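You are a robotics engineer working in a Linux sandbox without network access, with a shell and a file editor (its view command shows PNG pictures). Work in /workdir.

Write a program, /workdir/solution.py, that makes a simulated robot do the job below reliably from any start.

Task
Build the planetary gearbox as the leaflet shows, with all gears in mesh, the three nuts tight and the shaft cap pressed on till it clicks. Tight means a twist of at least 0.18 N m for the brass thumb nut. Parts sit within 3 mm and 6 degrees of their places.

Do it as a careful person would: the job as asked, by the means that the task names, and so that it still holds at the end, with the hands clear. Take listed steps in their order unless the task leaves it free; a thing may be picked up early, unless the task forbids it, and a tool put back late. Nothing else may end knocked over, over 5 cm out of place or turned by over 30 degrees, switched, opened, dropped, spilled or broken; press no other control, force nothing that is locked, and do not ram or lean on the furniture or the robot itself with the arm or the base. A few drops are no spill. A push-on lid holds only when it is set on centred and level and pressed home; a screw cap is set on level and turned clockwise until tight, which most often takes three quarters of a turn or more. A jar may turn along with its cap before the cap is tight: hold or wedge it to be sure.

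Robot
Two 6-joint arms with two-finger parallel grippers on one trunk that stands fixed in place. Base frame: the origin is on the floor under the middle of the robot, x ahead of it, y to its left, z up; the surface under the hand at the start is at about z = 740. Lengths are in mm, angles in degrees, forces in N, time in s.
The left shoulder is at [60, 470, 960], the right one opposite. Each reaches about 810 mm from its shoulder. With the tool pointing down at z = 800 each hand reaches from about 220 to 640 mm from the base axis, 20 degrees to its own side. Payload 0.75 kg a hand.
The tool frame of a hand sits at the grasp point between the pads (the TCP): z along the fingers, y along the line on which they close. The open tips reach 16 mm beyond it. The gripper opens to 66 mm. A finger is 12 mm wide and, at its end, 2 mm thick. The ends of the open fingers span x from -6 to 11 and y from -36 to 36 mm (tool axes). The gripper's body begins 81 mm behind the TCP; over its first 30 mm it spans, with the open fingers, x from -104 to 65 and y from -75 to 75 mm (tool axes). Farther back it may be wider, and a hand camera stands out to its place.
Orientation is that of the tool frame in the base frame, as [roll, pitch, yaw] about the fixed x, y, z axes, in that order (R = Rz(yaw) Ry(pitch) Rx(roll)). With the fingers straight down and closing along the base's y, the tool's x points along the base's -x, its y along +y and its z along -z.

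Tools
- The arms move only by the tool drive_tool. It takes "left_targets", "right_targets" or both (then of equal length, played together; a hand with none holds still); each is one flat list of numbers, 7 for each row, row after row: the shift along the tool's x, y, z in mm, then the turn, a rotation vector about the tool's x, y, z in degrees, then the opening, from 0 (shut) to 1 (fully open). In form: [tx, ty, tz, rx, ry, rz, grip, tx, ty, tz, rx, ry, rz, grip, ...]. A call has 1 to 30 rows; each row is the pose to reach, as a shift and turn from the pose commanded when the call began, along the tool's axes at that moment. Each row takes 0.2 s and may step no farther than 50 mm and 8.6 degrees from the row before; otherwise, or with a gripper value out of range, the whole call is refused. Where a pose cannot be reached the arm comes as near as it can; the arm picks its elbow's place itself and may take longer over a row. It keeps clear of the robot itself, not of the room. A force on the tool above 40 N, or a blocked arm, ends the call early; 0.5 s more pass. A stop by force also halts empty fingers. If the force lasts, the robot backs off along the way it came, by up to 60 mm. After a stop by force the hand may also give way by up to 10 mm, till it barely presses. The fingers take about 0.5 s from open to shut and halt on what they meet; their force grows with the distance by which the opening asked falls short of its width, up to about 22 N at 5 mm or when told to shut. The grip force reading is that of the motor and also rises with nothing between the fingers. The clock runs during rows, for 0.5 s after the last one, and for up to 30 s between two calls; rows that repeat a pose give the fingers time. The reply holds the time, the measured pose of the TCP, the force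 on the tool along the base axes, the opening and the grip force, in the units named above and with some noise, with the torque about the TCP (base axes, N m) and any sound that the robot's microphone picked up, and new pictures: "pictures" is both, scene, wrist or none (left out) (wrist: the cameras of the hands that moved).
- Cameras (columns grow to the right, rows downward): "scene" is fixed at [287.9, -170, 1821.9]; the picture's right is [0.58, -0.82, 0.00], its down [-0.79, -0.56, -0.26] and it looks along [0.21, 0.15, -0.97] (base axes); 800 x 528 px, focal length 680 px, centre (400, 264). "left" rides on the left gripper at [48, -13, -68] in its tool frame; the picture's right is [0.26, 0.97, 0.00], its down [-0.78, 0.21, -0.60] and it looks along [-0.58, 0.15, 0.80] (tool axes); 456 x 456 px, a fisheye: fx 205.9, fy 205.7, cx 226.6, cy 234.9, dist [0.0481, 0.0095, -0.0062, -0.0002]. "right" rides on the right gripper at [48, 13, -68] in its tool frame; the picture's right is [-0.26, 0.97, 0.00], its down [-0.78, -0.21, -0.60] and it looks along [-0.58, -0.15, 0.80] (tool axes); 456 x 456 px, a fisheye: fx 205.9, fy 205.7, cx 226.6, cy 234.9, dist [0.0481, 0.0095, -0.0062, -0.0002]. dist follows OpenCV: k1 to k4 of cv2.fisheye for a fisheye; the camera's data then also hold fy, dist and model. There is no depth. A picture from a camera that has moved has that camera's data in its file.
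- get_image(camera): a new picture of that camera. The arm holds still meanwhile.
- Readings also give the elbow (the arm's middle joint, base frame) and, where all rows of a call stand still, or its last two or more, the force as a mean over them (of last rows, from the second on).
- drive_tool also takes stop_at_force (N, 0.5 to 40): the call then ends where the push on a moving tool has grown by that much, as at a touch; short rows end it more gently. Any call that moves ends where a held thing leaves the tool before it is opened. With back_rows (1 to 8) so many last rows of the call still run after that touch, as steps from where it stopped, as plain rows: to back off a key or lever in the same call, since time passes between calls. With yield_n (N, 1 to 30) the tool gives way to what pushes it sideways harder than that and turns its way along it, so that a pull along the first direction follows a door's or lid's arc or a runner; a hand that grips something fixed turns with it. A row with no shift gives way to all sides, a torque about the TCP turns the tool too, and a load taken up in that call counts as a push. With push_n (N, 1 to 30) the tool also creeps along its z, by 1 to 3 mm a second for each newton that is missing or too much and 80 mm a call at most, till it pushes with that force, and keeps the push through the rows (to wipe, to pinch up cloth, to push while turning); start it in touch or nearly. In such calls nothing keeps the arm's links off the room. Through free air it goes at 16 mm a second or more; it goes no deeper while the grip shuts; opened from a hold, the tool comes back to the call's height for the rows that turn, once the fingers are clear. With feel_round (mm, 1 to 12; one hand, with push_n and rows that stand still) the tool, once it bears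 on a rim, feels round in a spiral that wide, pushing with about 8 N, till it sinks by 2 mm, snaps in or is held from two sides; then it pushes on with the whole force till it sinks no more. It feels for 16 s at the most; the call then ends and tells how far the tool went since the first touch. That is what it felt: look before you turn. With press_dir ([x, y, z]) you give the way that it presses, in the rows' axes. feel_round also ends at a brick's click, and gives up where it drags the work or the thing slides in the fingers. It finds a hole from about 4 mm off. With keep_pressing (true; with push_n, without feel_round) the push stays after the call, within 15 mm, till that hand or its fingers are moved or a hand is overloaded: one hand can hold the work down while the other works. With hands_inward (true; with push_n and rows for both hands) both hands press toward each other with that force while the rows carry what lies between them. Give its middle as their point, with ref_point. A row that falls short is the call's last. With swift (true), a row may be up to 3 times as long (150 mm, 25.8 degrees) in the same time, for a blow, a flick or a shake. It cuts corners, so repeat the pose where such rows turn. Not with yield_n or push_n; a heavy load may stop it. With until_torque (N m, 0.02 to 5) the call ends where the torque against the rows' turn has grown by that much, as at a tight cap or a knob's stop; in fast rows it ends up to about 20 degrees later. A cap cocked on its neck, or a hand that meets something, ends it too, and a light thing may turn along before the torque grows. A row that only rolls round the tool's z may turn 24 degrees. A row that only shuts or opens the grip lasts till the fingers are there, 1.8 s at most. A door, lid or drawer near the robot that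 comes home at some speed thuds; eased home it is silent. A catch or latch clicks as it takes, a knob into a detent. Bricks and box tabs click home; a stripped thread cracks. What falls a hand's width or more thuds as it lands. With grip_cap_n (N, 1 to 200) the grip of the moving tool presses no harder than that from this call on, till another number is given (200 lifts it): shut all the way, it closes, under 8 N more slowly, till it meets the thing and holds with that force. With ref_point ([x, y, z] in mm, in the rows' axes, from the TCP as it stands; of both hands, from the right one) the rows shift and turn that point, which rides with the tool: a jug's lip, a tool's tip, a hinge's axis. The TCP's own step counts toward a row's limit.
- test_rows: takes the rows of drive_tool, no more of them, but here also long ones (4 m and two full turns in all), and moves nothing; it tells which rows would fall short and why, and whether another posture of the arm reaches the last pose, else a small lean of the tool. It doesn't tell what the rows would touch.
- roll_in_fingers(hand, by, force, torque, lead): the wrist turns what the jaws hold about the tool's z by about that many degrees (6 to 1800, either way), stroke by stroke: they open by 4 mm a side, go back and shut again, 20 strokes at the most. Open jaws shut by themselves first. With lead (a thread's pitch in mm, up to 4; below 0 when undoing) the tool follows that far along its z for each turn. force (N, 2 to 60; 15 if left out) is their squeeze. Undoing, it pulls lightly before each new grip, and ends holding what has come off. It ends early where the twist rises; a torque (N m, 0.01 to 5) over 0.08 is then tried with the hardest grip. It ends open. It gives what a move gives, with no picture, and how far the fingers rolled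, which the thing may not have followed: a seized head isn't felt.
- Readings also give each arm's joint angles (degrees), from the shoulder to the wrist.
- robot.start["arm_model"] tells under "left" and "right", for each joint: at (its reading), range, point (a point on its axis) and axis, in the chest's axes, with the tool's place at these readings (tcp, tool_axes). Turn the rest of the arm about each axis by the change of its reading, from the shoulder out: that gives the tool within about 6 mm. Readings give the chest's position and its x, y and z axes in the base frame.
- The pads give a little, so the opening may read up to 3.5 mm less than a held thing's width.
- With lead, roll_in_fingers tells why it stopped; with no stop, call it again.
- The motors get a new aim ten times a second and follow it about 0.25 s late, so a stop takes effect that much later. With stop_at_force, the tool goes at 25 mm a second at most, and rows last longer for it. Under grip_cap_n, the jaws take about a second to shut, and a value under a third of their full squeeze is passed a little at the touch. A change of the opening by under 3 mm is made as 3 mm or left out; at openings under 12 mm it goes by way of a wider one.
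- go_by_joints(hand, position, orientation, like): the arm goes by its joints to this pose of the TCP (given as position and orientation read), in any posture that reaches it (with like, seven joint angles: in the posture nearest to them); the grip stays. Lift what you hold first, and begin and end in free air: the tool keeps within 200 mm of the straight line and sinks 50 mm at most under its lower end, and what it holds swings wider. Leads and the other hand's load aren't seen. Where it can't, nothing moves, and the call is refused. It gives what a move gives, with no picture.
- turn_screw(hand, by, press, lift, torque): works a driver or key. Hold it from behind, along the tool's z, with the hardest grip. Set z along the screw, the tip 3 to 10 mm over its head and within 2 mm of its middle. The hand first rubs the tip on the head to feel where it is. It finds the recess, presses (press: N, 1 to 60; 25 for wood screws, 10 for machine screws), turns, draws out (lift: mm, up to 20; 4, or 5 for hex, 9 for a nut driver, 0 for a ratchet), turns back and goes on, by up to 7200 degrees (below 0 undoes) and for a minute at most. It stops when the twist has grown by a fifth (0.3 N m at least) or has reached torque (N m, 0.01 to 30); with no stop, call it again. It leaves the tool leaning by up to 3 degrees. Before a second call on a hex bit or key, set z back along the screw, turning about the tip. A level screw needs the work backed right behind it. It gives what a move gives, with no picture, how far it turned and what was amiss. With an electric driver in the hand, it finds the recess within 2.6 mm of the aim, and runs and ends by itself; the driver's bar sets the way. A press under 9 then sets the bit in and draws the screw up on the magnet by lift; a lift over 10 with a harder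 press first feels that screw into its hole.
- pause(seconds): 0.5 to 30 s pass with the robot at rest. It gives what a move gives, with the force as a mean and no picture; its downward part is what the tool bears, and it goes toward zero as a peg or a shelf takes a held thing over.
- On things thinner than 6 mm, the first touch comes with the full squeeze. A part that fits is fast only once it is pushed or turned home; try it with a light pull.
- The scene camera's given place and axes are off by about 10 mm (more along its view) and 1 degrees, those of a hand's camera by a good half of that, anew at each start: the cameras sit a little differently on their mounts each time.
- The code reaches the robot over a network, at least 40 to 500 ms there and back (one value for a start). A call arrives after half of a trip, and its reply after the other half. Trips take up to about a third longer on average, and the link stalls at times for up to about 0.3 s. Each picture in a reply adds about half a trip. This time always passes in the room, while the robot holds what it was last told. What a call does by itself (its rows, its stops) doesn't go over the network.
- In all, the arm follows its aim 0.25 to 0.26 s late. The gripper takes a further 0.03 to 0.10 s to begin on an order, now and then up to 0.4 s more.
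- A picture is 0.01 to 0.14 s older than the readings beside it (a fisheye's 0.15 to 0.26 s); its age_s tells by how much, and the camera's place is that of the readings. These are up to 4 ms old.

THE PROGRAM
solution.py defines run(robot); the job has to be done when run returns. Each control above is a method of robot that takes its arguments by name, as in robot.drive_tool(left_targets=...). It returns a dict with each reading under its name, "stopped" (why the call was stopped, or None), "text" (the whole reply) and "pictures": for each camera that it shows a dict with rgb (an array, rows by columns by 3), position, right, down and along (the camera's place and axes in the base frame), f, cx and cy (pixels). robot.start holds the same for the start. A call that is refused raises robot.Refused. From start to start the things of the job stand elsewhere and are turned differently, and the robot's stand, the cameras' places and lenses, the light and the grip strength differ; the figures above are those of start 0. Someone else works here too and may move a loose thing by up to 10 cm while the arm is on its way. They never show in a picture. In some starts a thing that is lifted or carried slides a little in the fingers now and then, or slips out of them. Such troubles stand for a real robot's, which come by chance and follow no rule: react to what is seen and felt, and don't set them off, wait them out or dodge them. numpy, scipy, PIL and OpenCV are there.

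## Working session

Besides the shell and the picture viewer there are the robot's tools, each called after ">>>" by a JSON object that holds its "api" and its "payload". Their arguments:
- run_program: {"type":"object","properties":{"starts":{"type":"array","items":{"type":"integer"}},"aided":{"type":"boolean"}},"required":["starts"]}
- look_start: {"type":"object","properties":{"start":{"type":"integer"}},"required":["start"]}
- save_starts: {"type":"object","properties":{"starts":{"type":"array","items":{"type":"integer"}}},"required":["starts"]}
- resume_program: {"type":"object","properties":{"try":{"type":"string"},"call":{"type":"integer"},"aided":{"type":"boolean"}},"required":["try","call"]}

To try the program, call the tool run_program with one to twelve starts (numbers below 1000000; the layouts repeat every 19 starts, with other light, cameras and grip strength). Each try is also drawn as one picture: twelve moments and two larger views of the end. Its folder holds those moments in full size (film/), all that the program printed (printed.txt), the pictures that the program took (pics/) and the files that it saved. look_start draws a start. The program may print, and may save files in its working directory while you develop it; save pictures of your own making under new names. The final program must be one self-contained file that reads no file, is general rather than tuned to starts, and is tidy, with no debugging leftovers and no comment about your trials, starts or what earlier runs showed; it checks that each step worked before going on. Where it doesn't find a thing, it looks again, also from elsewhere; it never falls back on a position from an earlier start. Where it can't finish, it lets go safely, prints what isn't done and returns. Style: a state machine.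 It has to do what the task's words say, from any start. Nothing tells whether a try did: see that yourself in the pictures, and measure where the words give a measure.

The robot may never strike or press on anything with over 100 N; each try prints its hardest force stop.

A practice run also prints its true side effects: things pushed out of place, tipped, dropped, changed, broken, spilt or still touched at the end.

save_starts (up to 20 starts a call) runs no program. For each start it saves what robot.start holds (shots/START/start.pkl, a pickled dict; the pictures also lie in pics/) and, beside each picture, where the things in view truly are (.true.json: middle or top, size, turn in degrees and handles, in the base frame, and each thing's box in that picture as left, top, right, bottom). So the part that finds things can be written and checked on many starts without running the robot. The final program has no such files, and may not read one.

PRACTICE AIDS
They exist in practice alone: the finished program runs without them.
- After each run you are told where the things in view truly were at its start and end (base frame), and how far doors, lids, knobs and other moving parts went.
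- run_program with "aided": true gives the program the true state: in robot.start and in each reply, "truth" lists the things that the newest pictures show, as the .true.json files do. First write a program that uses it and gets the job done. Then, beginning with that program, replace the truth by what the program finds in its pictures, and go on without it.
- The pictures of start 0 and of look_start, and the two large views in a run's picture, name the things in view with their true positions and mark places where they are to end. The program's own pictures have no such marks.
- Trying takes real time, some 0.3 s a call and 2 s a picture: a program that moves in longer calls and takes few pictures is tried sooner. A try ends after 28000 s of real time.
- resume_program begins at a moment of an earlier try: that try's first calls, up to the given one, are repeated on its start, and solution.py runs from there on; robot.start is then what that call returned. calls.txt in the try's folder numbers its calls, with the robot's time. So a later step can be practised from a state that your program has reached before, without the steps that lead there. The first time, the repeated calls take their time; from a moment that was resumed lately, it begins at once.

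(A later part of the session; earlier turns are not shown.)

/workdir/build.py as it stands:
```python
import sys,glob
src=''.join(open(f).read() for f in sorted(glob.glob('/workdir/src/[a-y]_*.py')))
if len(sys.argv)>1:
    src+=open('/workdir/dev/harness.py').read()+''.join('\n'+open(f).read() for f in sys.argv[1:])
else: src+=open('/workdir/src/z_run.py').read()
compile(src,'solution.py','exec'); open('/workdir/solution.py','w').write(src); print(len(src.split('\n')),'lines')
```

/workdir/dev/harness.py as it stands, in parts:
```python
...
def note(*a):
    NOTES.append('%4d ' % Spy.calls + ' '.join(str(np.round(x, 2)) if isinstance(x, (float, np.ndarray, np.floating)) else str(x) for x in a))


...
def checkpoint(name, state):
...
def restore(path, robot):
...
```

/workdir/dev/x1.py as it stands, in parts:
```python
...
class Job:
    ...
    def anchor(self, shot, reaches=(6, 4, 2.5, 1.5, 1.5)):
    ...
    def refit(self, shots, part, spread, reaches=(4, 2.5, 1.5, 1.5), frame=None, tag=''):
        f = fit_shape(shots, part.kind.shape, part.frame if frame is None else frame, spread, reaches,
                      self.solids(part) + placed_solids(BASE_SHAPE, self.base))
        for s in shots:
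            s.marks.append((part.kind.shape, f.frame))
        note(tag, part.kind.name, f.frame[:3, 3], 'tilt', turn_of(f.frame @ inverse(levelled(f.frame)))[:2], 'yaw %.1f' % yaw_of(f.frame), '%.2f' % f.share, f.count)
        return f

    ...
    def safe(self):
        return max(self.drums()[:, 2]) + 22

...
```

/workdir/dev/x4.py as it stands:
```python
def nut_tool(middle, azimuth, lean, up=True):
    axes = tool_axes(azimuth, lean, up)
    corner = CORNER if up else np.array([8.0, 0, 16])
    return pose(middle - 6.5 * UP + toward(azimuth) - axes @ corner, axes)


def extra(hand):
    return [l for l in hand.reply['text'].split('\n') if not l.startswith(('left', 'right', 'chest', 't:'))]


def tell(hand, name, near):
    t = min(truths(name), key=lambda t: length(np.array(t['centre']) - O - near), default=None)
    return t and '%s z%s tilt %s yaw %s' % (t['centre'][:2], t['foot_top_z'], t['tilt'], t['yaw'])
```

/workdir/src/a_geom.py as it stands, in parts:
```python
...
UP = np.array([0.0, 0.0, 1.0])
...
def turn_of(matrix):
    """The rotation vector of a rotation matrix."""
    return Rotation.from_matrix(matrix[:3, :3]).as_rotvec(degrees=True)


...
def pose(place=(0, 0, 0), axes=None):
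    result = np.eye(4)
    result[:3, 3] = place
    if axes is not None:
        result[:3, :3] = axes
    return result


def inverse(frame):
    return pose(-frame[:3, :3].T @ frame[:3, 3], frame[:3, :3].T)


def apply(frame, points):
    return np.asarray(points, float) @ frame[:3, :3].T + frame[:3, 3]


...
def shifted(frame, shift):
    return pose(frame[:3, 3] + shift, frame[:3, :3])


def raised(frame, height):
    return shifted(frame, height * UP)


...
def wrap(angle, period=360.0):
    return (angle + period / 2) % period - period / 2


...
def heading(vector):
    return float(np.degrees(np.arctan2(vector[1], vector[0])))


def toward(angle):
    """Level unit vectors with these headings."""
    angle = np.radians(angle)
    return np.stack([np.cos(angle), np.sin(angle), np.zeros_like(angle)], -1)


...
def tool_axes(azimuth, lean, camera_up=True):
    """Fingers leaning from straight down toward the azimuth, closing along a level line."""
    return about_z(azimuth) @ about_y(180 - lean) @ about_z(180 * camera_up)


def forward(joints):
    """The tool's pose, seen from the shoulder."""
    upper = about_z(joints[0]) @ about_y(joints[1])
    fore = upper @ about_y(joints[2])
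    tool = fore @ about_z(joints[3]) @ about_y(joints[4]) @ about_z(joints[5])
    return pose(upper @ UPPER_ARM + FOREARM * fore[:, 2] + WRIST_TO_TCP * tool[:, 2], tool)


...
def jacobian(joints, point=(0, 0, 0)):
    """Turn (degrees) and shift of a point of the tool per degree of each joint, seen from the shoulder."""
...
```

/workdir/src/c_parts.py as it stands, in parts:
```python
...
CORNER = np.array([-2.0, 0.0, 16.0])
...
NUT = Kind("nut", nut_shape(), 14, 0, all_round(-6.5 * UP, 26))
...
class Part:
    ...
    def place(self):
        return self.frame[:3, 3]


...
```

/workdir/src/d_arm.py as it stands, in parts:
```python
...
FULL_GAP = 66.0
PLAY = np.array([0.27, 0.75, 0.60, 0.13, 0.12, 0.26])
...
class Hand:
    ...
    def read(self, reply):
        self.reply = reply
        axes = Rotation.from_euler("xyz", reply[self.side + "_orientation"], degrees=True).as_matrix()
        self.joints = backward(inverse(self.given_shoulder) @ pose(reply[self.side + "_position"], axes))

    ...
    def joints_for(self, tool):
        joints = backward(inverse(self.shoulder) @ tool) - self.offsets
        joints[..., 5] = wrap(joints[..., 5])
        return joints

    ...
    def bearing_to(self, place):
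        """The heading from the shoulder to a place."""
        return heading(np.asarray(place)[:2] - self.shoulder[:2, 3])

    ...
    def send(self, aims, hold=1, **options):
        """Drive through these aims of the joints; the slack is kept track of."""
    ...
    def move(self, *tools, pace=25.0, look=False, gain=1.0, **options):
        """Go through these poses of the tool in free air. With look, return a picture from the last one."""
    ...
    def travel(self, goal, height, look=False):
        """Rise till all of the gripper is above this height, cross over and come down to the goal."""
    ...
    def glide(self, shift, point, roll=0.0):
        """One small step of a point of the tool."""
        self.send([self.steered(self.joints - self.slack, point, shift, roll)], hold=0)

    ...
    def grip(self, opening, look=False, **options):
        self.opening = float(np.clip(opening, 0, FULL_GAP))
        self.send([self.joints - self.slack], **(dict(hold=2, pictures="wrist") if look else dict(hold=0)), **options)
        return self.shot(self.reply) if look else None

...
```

```bash
cd /workdir; cat >> dev/x4.py <<'E'


STIFFNESS = np.array([1.4, 4.3, 2.8, 0.45, 1.7, 0.15])


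def lead_for(hand, point, force):
    levers = np.degrees(jacobian(hand.joints + hand.offsets, point)[3:]) / 1000
    return levers.T @ (hand.shoulder[:3, :3].T @ force) / STIFFNESS


def hold_down(job, hand, angle, force=10):
    spot = apply(job.base, 76 * toward(angle))
    axes = tool_axes(hand.bearing_to(spot) - hand.sign * 18, 28)
    tool = pose(spot - axes @ CORNER, axes)
    hand.opening = 3
    shot = hand.travel(raised(tool, 60), job.safe(), look=True)
    job.anchor(shot, (10, 7, 4, 2.5, 1.5, 1.5))
    spot = apply(job.base, 76 * toward(angle))
    tool = pose(spot - axes @ CORNER, axes)
    hand.move(raised(tool, 30), raised(tool, 10), pace=12)
    for _ in range(8):
        miss = spot - apply(hand.tool, CORNER)
        if miss[2] > -1.5: break
        hand.glide(np.r_[.6 * miss[:2], min(-1.5, .6 * miss[2])], CORNER)
    note('spot', miss, hand.force)
    lead = lead_for(hand, CORNER, -force * UP)
    lead += np.sign(lead) * PLAY * (abs(lead) > .2)
    note('lead', lead)
    hand.send([hand.joints + lead * k / 3 - hand.slack * (1 - k / 3) for k in (1, 2, 3)], hold=2)
    note('pressed', spot - apply(hand.tool, CORNER), hand.force)


def sweep(hand, tools, first, last, **k):
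    joints = hand.joints_for(np.array(tools))
    lead = np.tanh(np.diff(joints, axis=0) / .3) * PLAY * .7
    aims = list(joints[1:] + lead)
    start = inverse(forward(hand.joints - hand.slack))
    rows = []
    for aim, opening in [(hand.joints - hand.slack, first)] + [(a, last) for a in aims + aims[-1:] * k.pop('hold', 0)]:
        step = start @ forward(aim)
        rows += [*step[:3, 3], *turn_of(step), opening / FULL_GAP]
    hand.opening = last
    hand.read(hand.robot.drive_tool(**{hand.side + '_targets': [float(v) for v in rows]}, **k))
    hand.slack = np.zeros(6) if hand.reply['stopped'] else wrap(hand.joints - aims[-1])
E
cat > dev/x2.py <<'E'
def main(robot):
    job = restore('/workdir/runs/028_start0/cp_nut_on.pkl', robot)
    carry = job.carry; hand = carry.hand
    part = min((p for p in job.parts if p.kind is NUT), key=lambda p: -p.place[2])
    middle = part.place.copy()
    radial = hand.bearing_to(middle)
    hand.grip(36)
    hand.move(raised(hand.tool, 10), raised(hand.tool, 30))
    hold_down(job, job.hands[0], 110)
    lean, lo, hi = 36, radial + 8, radial + 54
    hand.move(raised(nut_tool(middle, lo, lean), 25))
    hand.move(nut_tool(middle, lo, lean), pace=10)
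    b0, b1 = np.zeros(3), np.zeros(3)
    for k in range(60):
        t = hand.reply['t']
        sweep(hand, [shifted(nut_tool(middle, a, lean), b) for a, b in zip(np.linspace(lo, hi, 5), np.linspace(b1, b0, 5))], 38, 38, swift=True, **(dict(pictures='wrist', hold=1) if k % 4 == 0 else {}))
        if k % 4 == 0:
            f = job.refit([hand.shot(hand.reply)], part, (.01, .01, .01, 3, 3, 2), (10, 7, 4, 2.5, 1.5), frame=pose(middle))
            if f.share > .5: middle = f.frame[:3, 3].copy()
            note('   TRUE', tell(hand, 'nut', middle), '| base', tell(hand, 'base', middle))
        e0 = apply(hand.tool, CORNER) - apply(nut_tool(middle, hi, lean), CORNER)
        sweep(hand, [shifted(nut_tool(middle, a, lean), b) for a, b in zip(np.linspace(hi, lo, 5), np.linspace(b0, b1, 5))], 0, 0, swift=True)
        e1 = apply(hand.tool, CORNER) - apply(nut_tool(middle, lo, lean), CORNER)
        note(k, e0.round(1), e1.round(1), hand.gap, heading(hand.tool[:, 2]) - lo, hand.reply['right_ft_torque'], extra(hand), '%.1fs' % (hand.reply['t'] - t))
        b0 -= .4 * e0
        b1 -= .4 * e1
        if hand.reply['right_ft_torque'][2] > .25:
            checkpoint('tight', job)
            if (n := globals().get('N', 0)) > 2: break
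            globals()['N'] = n + 1
    job.middle = middle
    checkpoint('turned', job)
E
python3 build.py dev/x0.py dev/x1.py dev/x3.py dev/x4.py dev/x2.py
```

```text
1634 lines
```

>>> {"api": "resume_program", "payload": {"try": "028_start0", "call": 1078, "aided": true}}

```text
start 0: the program ran to its end; ended at 1566 s after 135 calls; force stops 0; side effects: none; picture: runs/030_start0/film.png
truly, at the start (base frame, mm): steel dowel middle [430.0, 150.0, 763.0], turned -90.0 degrees; planet gear middle [440.0, 395.0, 759.0], turned -90.0 degrees; steel dowel middle [488.0, 150.0, 763.0], turned -90.0 degrees; planet gear middle [445.0, 207.0, 755.0], turned -16.0 degrees; steel dowel middle [546.0, 150.0, 763.0], turned -90.0 degrees; planet gear middle [376.0, 145.0, 753.0], turned 53.0 degrees; blue bearing middle [510.0, 400.0, 757.0], turned -90.0 degrees; blue bearing middle [510.0, 340.0, 757.0], turned -90.0 degrees; blue bearing middle [510.0, 280.0, 757.0], turned -90.0 degrees; blue bearing middle [510.0, 220.0, 757.0], turned -90.0 degrees; sun gear middle [640.0, 210.0, 780.0], turned -90.0 degrees; ring gear middle [645.0, 360.0, 760.0], turned 148.0 degrees; three-armed cover middle [601.0, -320.0, 761.0], turned -90.0 degrees; hand crank middle [686.0, -87.0, 765.0], turned 92.0 degrees; brass thumb nut middle [435.0, -140.0, 758.0], turned -90.0 degrees; brass thumb nut middle [435.0, -205.0, 758.0], turned -90.0 degrees
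truly, at the end (base frame, mm): steel dowel middle [504.0, -20.0, 775.0], turned -118.0 degrees; planet gear middle [505.0, -20.0, 778.0], turned -110.0 degrees; steel dowel middle [501.0, 42.0, 775.0], turned -79.0 degrees; planet gear middle [501.0, 42.0, 778.0], turned 11.0 degrees; steel dowel middle [557.0, 14.0, 775.0], turned -85.0 degrees; planet gear middle [557.0, 14.0, 778.0], turned 171.0 degrees; sun gear middle [521.0, 12.0, 792.0], turned -54.0 degrees; ring gear middle [521.0, 12.0, 778.0], turned 109.0 degrees; three-armed cover middle [502.0, 12.0, 797.0], turned -87.0 degrees; hand crank middle [687.0, -87.0, 765.0], turned 94.0 degrees; brass thumb nut middle [662.0, -78.0, 761.0], turned 115.0 degrees; brass thumb nut middle [435.0, -205.0, 758.0], turned -90.0 degrees; brass thumb nut middle [393.0, -274.0, 755.0], turned 119.0 degrees; shaft cap middle [441.0, -441.0, 751.0], turned 38.0 degrees; gearbox base middle [521.0, 12.0, 779.0], turned -87.0 degrees; gearbox kit board middle [545.0, 10.0, 752.0], turned -90.0 degrees
calls 1213 real 207 cpu 1
```

```bash
cd /workdir; cut -c1-170 runs/030_start0/notes.txt
```

```text
1081 base [-0.05  0.48  2.62 -5.94  2.12 -0.48] 0.77 273
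1090 spot [-3.05 -0.49 -2.9 ] [-6.53  8.45 21.29]
1090 lead [0.01 2.11 1.78 0.89 0.54 0.  ]
1091 pressed [-3.03 -0.45 -3.01] [-0.04 -1.06 19.7 ]
1094  nut [ 39.04 -60.86  62.7 ] tilt [0. 0.] yaw 0.0 0.11 10
1094    TRUE [625.0, -6.0] z[744.0, 778.0] tilt 86 yaw -81.0 | base [520.0, 12.0] z[748.0, 811.0] tilt 0 yaw -87.0
1095 0 [ 0.1 -1.5 -7.2] [ 0.3 -0.4 -6.9] 5.2 0.49 [-0.02, 0.02, 0.05] [] 4.1s
1097 1 [ 0.1 -1.  -5.1] [ 0.4 -0.3 -2.4] 0.0 0.12 [0.01, -0.05, 0.01] ['stopped in row 5 (right hand): the held thing left the tool; the commanded pose is now the measure
1099 2 [1.  0.3 4.5] [-0.6 -0.3 -2. ] 0.0 0.87 [-0.01, 0.08, 0.08] [] 3.6s
1101 3 [0.5 2.5 2.3] [-1.1  1.  -2. ] 0.0 0.6 [-0.04, 0.03, 0.05] [] 3.7s
1102  nut [ 38.58 -61.05  62.75] tilt [0. 0.] yaw 0.0 0.15 14
1102    TRUE [662.0, -78.0] z[748.0, 775.0] tilt 90 yaw 115.0 | base [521.0, 12.0] z[748.0, 811.0] tilt 0 yaw -87.0
1103 4 [-0.8  1.3  2. ] [-1.8  0.8 -0.8] 0.0 1.29 [-0.06, 0.05, 0.02] [] 4.0s
1105 5 [ 0.4 -0.8  1. ] [-0.7  0.3 -1.2] 0.0 0.69 [-0.02, 0.05, 0.04] [] 3.7s
1107 6 [-0.2  0.   0.4] [ 0.  -0.3 -0.4] 0.0 0.8 [-0.05, 0.01, 0.05] [] 3.6s
1109 7 [0.  0.9 1.2] [-1.   0.5 -0.6] 0.0 1.19 [-0.05, 0.1, 0.04] [] 3.7s
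1110  nut [ 39.18 -62.28  62.66] tilt [0. 0.] yaw 0.0 0.11 10
1110    TRUE [662.0, -78.0] z[748.0, 775.0] tilt 90 yaw 115.0 | base [521.0, 12.0] z[748.0, 811.0] tilt 0 yaw -87.0
1111 8 [0.  0.1 0.7] [-0.5  0.1 -0.3] 0.0 0.69 [-0.03, 0.03, 0.03] [] 4.0s
1113 9 [-1.5  0.8  0.4] [0.4 0.2 0.7] 0.0 0.83 [-0.04, 0.0, 0.01] [] 3.6s
1115 10 [ 0.4 -0.1 -1. ] [-0.4  0.5 -0.1] 0.0 0.75 [-0.07, -0.01, 0.07] [] 3.6s
1117 11 [ 0.5  0.  -0.3] [ 1.6 -0.8  0.3] 0.0 0.04 [-0.01, -0.05, -0.03] [] 4.1s
1118  nut [ 39.27 -61.84  62.69] tilt [0. 0.] yaw 0.0 0.11 10
1118    TRUE [662.0, -78.0] z[748.0, 775.0] tilt 90 yaw 115.0 | base [521.0, 12.0] z[748.0, 811.0] tilt 0 yaw -87.0
1119 12 [0.7 0.1 0.2] [ 0.1 -0.5 -0.4] 0.0 0.72 [-0.05, 0.01, 0.07] [] 4.0s
1121 13 [-1.1  1.   0.1] [-1.5  0.9 -0.9] 0.0 0.77 [-0.06, 0.0, 0.04] [] 3.9s
1123 14 [ 0.7 -0.3  0.2] [-0.7 -0.3 -0.1] 0.0 0.95 [-0.06, 0.05, 0.03] [] 3.7s
1125 15 [-0.7 -0.2 -0.7] [-0.5  0.2  0.5] 0.0 0.94 [-0.07, -0.01, 0.03] [] 3.6s
1126  nut [ 38.39 -60.98  62.75] tilt [0. 0.] yaw 0.0 0.11 10
1126    TRUE [662.0, -78.0] z[748.0, 775.0] tilt 90 yaw 115.0 | base [521.0, 12.0] z[748.0, 811.0] tilt 0 yaw -87.0
1127 16 [0.  0.1 0.2] [0.1 0.2 0.3] 0.0 0.58 [0.01, 0.05, 0.04] [] 4.3s
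1129 17 [ 0.3 -1.  -0.1] [ 0.5  0.3 -0. ] 0.0 0.58 [-0.06, 0.03, 0.02] [] 3.6s
1131 18 [ 0.5  0.3 -0.1] [ 0.3 -0.4  0.3] 0.0 1.31 [-0.07, 0.05, 0.03] [] 3.6s
1133 19 [ 0.2  0.2 -0.1] [-0.5 -0.3  0.3] 0.0 0.91 [-0.05, 0.03, 0.02] [] 3.7s
1134  nut [ 38.83 -61.6   62.69] tilt [0. 0.] yaw 0.0 0.12 11
1134    TRUE [662.0, -78.0] z[748.0, 775.0] tilt 90 yaw 115.0 | base [521.0, 12.0] z[748.0, 811.0] tilt 0 yaw -87.0
1135 20 [-0.7 -0.7  0.4] [0.4 0.4 0.1] 0.0 0.65 [-0.06, 0.02, -0.01] [] 3.9s
1137 21 [ 0.5 -0.5 -0.2] [ 0.5 -1.3 -0.3] 0.0 0.96 [-0.05, 0.06, 0.07] [] 3.7s
1139 22 [-0.2  0.  -0.5] [-0.4  0.6 -0.1] 0.0 0.96 [-0.02, 0.03, 0.06] [] 3.6s
1141 23 [-0.2  0.3  0.1] [-0.4  0.1 -0.5] 0.0 1.02 [-0.05, 0.02, -0.02] [] 3.6s
1142  nut [ 39.05 -62.27  62.69] tilt [0. 0.] yaw 0.0 0.14 13
1142    TRUE [662.0, -78.0] z[748.0, 775.0] tilt 90 yaw 115.0 | base [521.0, 12.0] z[748.0, 811.0] tilt 0 yaw -87.0
1143 24 [-0.   0.   0.1] [-0.4  0.6 -0.8] 0.0 0.76 [-0.06, 0.03, 0.0] [] 4.0s
1145 25 [0.1 0.1 0.5] [ 1.6  0.1 -0.2] 0.0 0.98 [-0.04, 0.05, 0.05] [] 3.8s
1147 26 [ 0.2 -0.2 -0.7] [-0.9 -0.1  0.8] 0.0 0.76 [-0.07, 0.05, 0.04] [] 3.6s
1149 27 [-0.3 -0.6  0. ] [ 0.2 -0.4  0.3] 0.0 1.09 [-0.08, 0.01, 0.04] [] 3.7s
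1150  nut [ 39.26 -61.7   62.72] tilt [0. 0.] yaw 0.0 0.11 10
1150    TRUE [662.0, -78.0] z[748.0, 775.0] tilt 90 yaw 115.0 | base [521.0, 12.0] z[748.0, 811.0] tilt 0 yaw -87.0
1151 28 [-1.   1.6  0.2] [0.1 0.6 0.2] 0.0 0.65 [-0.07, 0.0, 0.06] [] 3.9s
1153 29 [-0.3  0.3 -0.1] [-1.2  1.1  0.1] 0.0 0.67 [-0.07, 0.0, 0.03] [] 3.6s
1155 30 [-0.7 -0.3  0.4] [ 1.6 -1.5 -0.3] 0.0 0.45 [0.01, 0.0, 0.05] [] 4.0s
1157 31 [ 0.3 -0.3 -0.6] [-0.5 -1.   0.4] 0.0 0.84 [-0.06, 0.04, 0.04] [] 3.8s
1158  nut [ 38.74 -61.46  62.62] tilt [0. 0.] yaw -0.0 0.13 12
1158    TRUE [662.0, -78.0] z[748.0, 775.0] tilt 90 yaw 115.0 | base [521.0, 12.0] z[748.0, 811.0] tilt 0 yaw -87.0
1159 32 [ 0.6 -0.4  0.2] [ 0.1  0.2 -0.3] 0.0 0.83 [-0.02, 0.0, 0.08] [] 4.4s
1161 33 [0.3 0.7 0.9] [-1.2  0.7  0.3] 0.0 1.07 [-0.05, 0.01, 0.01] [] 3.9s
1163 34 [ 0.1 -0.4 -0.1] [0.2 0.8 0.1] 0.0 0.68 [-0.04, 0.04, 0.02] [] 3.6s
1165 35 [ 1.6 -0.5 -0.1] [ 0.6 -0.7  0.5] 0.0 0.55 [-0.03, 0.0, 0.02] [] 3.7s
1166  nut [ 39.03 -61.46  62.67] tilt [0. 0.] yaw 0.0 0.11 10
1166    TRUE [662.0, -78.0] z[748.0, 775.0] tilt 90 yaw 115.0 | base [521.0, 12.0] z[748.0, 811.0] tilt 0 yaw -87.0
1167 36 [0.3 0.  0.3] [ 0.  -0.1  0.2] 0.0 0.84 [-0.06, 0.02, 0.04] [] 3.9s
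1169 37 [-0.3 -0.5 -0.7] [ 1.3 -1.4  0.4] 0.0 0.74 [-0.08, 0.06, 0.06] [] 3.7s
1171 38 [-0.5  0.   0.4] [-0.3  0.5 -0.6] 0.0 1.18 [-0.03, 0.03, 0.03] [] 3.6s
1173 39 [-0.2 -0.4  0.3] [-0.9 -0.  -0.2] 0.0 0.62 [-0.03, 0.06, 0.04] [] 3.8s
1174  nut [ 37.65 -61.11  62.7 ] tilt [-0.  0.] yaw -0.0 0.17 16
1174    TRUE [662.0, -78.0] z[748.0, 775.0] tilt 90 yaw 115.0 | base [521.0, 12.0] z[748.0, 811.0] tilt 0 yaw -87.0
1175 40 [-0.4  1.   0.1] [-0.1 -0.5 -0.2] 0.0 0.66 [-0.04, 0.04, -0.02] [] 3.9s
1177 41 [ 0.5 -1.2 -0.3] [0.3 0.1 0.5] 0.0 1.2 [-0.02, 0.02, 0.04] [] 3.6s
1179 42 [-0.2 -0.3  0.5] [-0.5  1.   0.2] 0.0 0.93 [-0.04, 0.03, 0.03] [] 3.7s
1181 43 [-0.2  0.  -0.1] [-0.4  0.3  0.4] 0.0 0.86 [-0.01, 0.03, 0.06] [] 3.6s
1182  nut [ 39.32 -62.67  62.68] tilt [0. 0.] yaw -0.0 0.13 12
1182    TRUE [662.0, -78.0] z[748.0, 775.0] tilt 90 yaw 115.0 | base [521.0, 12.0] z[748.0, 811.0] tilt 0 yaw -87.0
1183 44 [-0.4  0.8 -0.7] [ 0.5  0.3 -0. ] 0.0 0.51 [-0.02, 0.04, 0.05] [] 4.0s
1185 45 [0.3 0.2 0.1] [-0.5 -0.1 -1.1] 0.0 0.94 [-0.03, 0.0, 0.07] [] 3.6s
1187 46 [ 1.3 -0.2 -0.8] [ 0.1 -0.1  0.4] 0.0 0.84 [-0.04, 0.04, 0.03] [] 4.0s
1189 47 [-0.2  0.4  0.7] [ 1.2  0.2 -0.4] 0.0 1.2 [0.0, 0.05, 0.02] [] 3.6s
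1190  nut [ 37.43 -61.46  62.66] tilt [0. 0.] yaw -0.0 0.12 11
1190    TRUE [662.0, -78.0] z[748.0, 775.0] tilt 90 yaw 115.0 | base [521.0, 12.0] z[748.0, 811.0] tilt 0 yaw -87.0
1191 48 [-0.6  0.6  1. ] [-0.3  0.5 -0.1] 0.0 1.01 [-0.05, 0.01, 0.02] [] 4.0s
1193 49 [ 0.2 -0.3 -0.3] [ 0.2 -1.2  0.2] 0.0 0.59 [-0.06, 0.06, 0.08] [] 3.7s
1195 50 [ 0.2 -0.2  0.3] [-0.1  0.6  0.3] 0.0 0.76 [-0.01, 0.02, 0.0] [] 3.8s
1197 51 [-0.   0.  -0.9] [-0.4  0.3 -0.1] 0.0 0.75 [-0.02, 0.04, 0.04] [] 3.6s
1198  nut [ 38.94 -61.71  62.65] tilt [0. 0.] yaw -0.0 0.12 11
1198    TRUE [662.0, -78.0] z[748.0, 775.0] tilt 90 yaw 115.0 | base [521.0, 12.0] z[748.0, 811.0] tilt 0 yaw -87.0
1199 52 [-0.7 -0.4  0.4] [-0.5  0.2  0. ] 0.0 0.65 [-0.03, 0.01, 0.03] [] 3.9s
1201 53 [-0.3 -0.6  0.4] [-0.4  0.  -0.4] 0.0 0.76 [-0.03, 0.05, 0.08] [] 3.7s
1203 54 [ 1.   0.7 -1.5] [-0.2 -0.2  0.4] 0.0 0.65 [-0.02, 0.09, 0.06] [] 3.8s
1205 55 [-0.2 -0.2  0.6] [-0.2  0.2 -0.4] 0.0 0.72 [-0.03, 0.01, 0.02] [] 3.6s
1206  nut [ 39.09 -62.3   62.72] tilt [0. 0.] yaw 0.0 0.11 10
1206    TRUE [662.0, -78.0] z[748.0, 775.0] tilt 90 yaw 115.0 | base [521.0, 12.0] z[748.0, 811.0] tilt 0 yaw -87.0
1207 56 [-1.1  0.8  0.8] [-0.5 -0.1  0.4] 0.0 0.65 [-0.04, 0.05, 0.07] [] 3.9s
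1209 57 [ 0.1 -0.2 -0.3] [ 0.9 -0.7 -0.4] 0.0 0.37 [-0.03, 0.04, 0.07] [] 3.8s
1211 58 [ 0.2 -0.1 -0.6] [-0.3  0.2 -0.1] 0.0 1.19 [-0.02, 0.04, -0.01] [] 3.6s
1213 59 [ 0.3 -0.3  0.2] [0.2 0.2 0.3] 0.0 0.65 [-0.04, 0.03, 0.04] [] 3.8s
1213 checkpoint turned
```

```bash
cd /workdir && ls && wc -l src/*.py dev/*.py && cat build.py nt.sh
```

```text
build.py
dev
nt.sh
pics
runs
shots
solution.py
src
start0
v
   156 src/a_geom.py
   328 src/b_vision.py
   221 src/c_parts.py
   230 src/d_arm.py
    88 src/e_plan.py
    13 dev/a2.py
     9 dev/a3.py
     8 dev/a4.py
     9 dev/a5.py
    37 dev/armfit.py
    40 dev/ba.py
    40 dev/base0.py
    74 dev/base1.py
    16 dev/cam.py
    27 dev/d5.py
    17 dev/dyn.py
    19 dev/e1.py
    16 dev/e2.py
    32 dev/e3.py
    30 dev/e4.py
    64 dev/fing.py
    49 dev/gauge.py
   100 dev/harness.py
    22 dev/k0.py
    63 dev/lib.py
    19 dev/mont.py
    22 dev/plot.py
    49 dev/sfm.py
    11 dev/sheet.py
    10 dev/show.py
    27 dev/t.py
     8 dev/t1.py
    29 dev/t2.py
     9 dev/t3.py
    11 dev/t4.py
     8 dev/t5.py
    15 dev/t6.py
    17 dev/t7.py
     5 dev/t8.py
    25 dev/t9.py
   126 dev/x0.py
   254 dev/x1.py
    32 dev/x2.py
    36 dev/x3.py
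    57 dev/x4.py
    12 dev/z1.py
  2490 total
import sys,glob
src=''.join(open(f).read() for f in sorted(glob.glob('/workdir/src/[a-y]_*.py')))
if len(sys.argv)>1:
    src+=open('/workdir/dev/harness.py').read()+''.join('\n'+open(f).read() for f in sys.argv[1:])
else: src+=open('/workdir/src/z_run.py').read()
compile(src,'solution.py','exec'); open('/workdir/solution.py','w').write(src); print(len(src.split('\n')),'lines')
#!/bin/bash
# nt.sh RUN START [width]
grep -v -e ' base ' -e seated -e 'in hand' -e ' near ' -e ' level ' /workdir/runs/$(printf %03d $1)_start$2/notes.txt | cut -c1-${3:-300}
```

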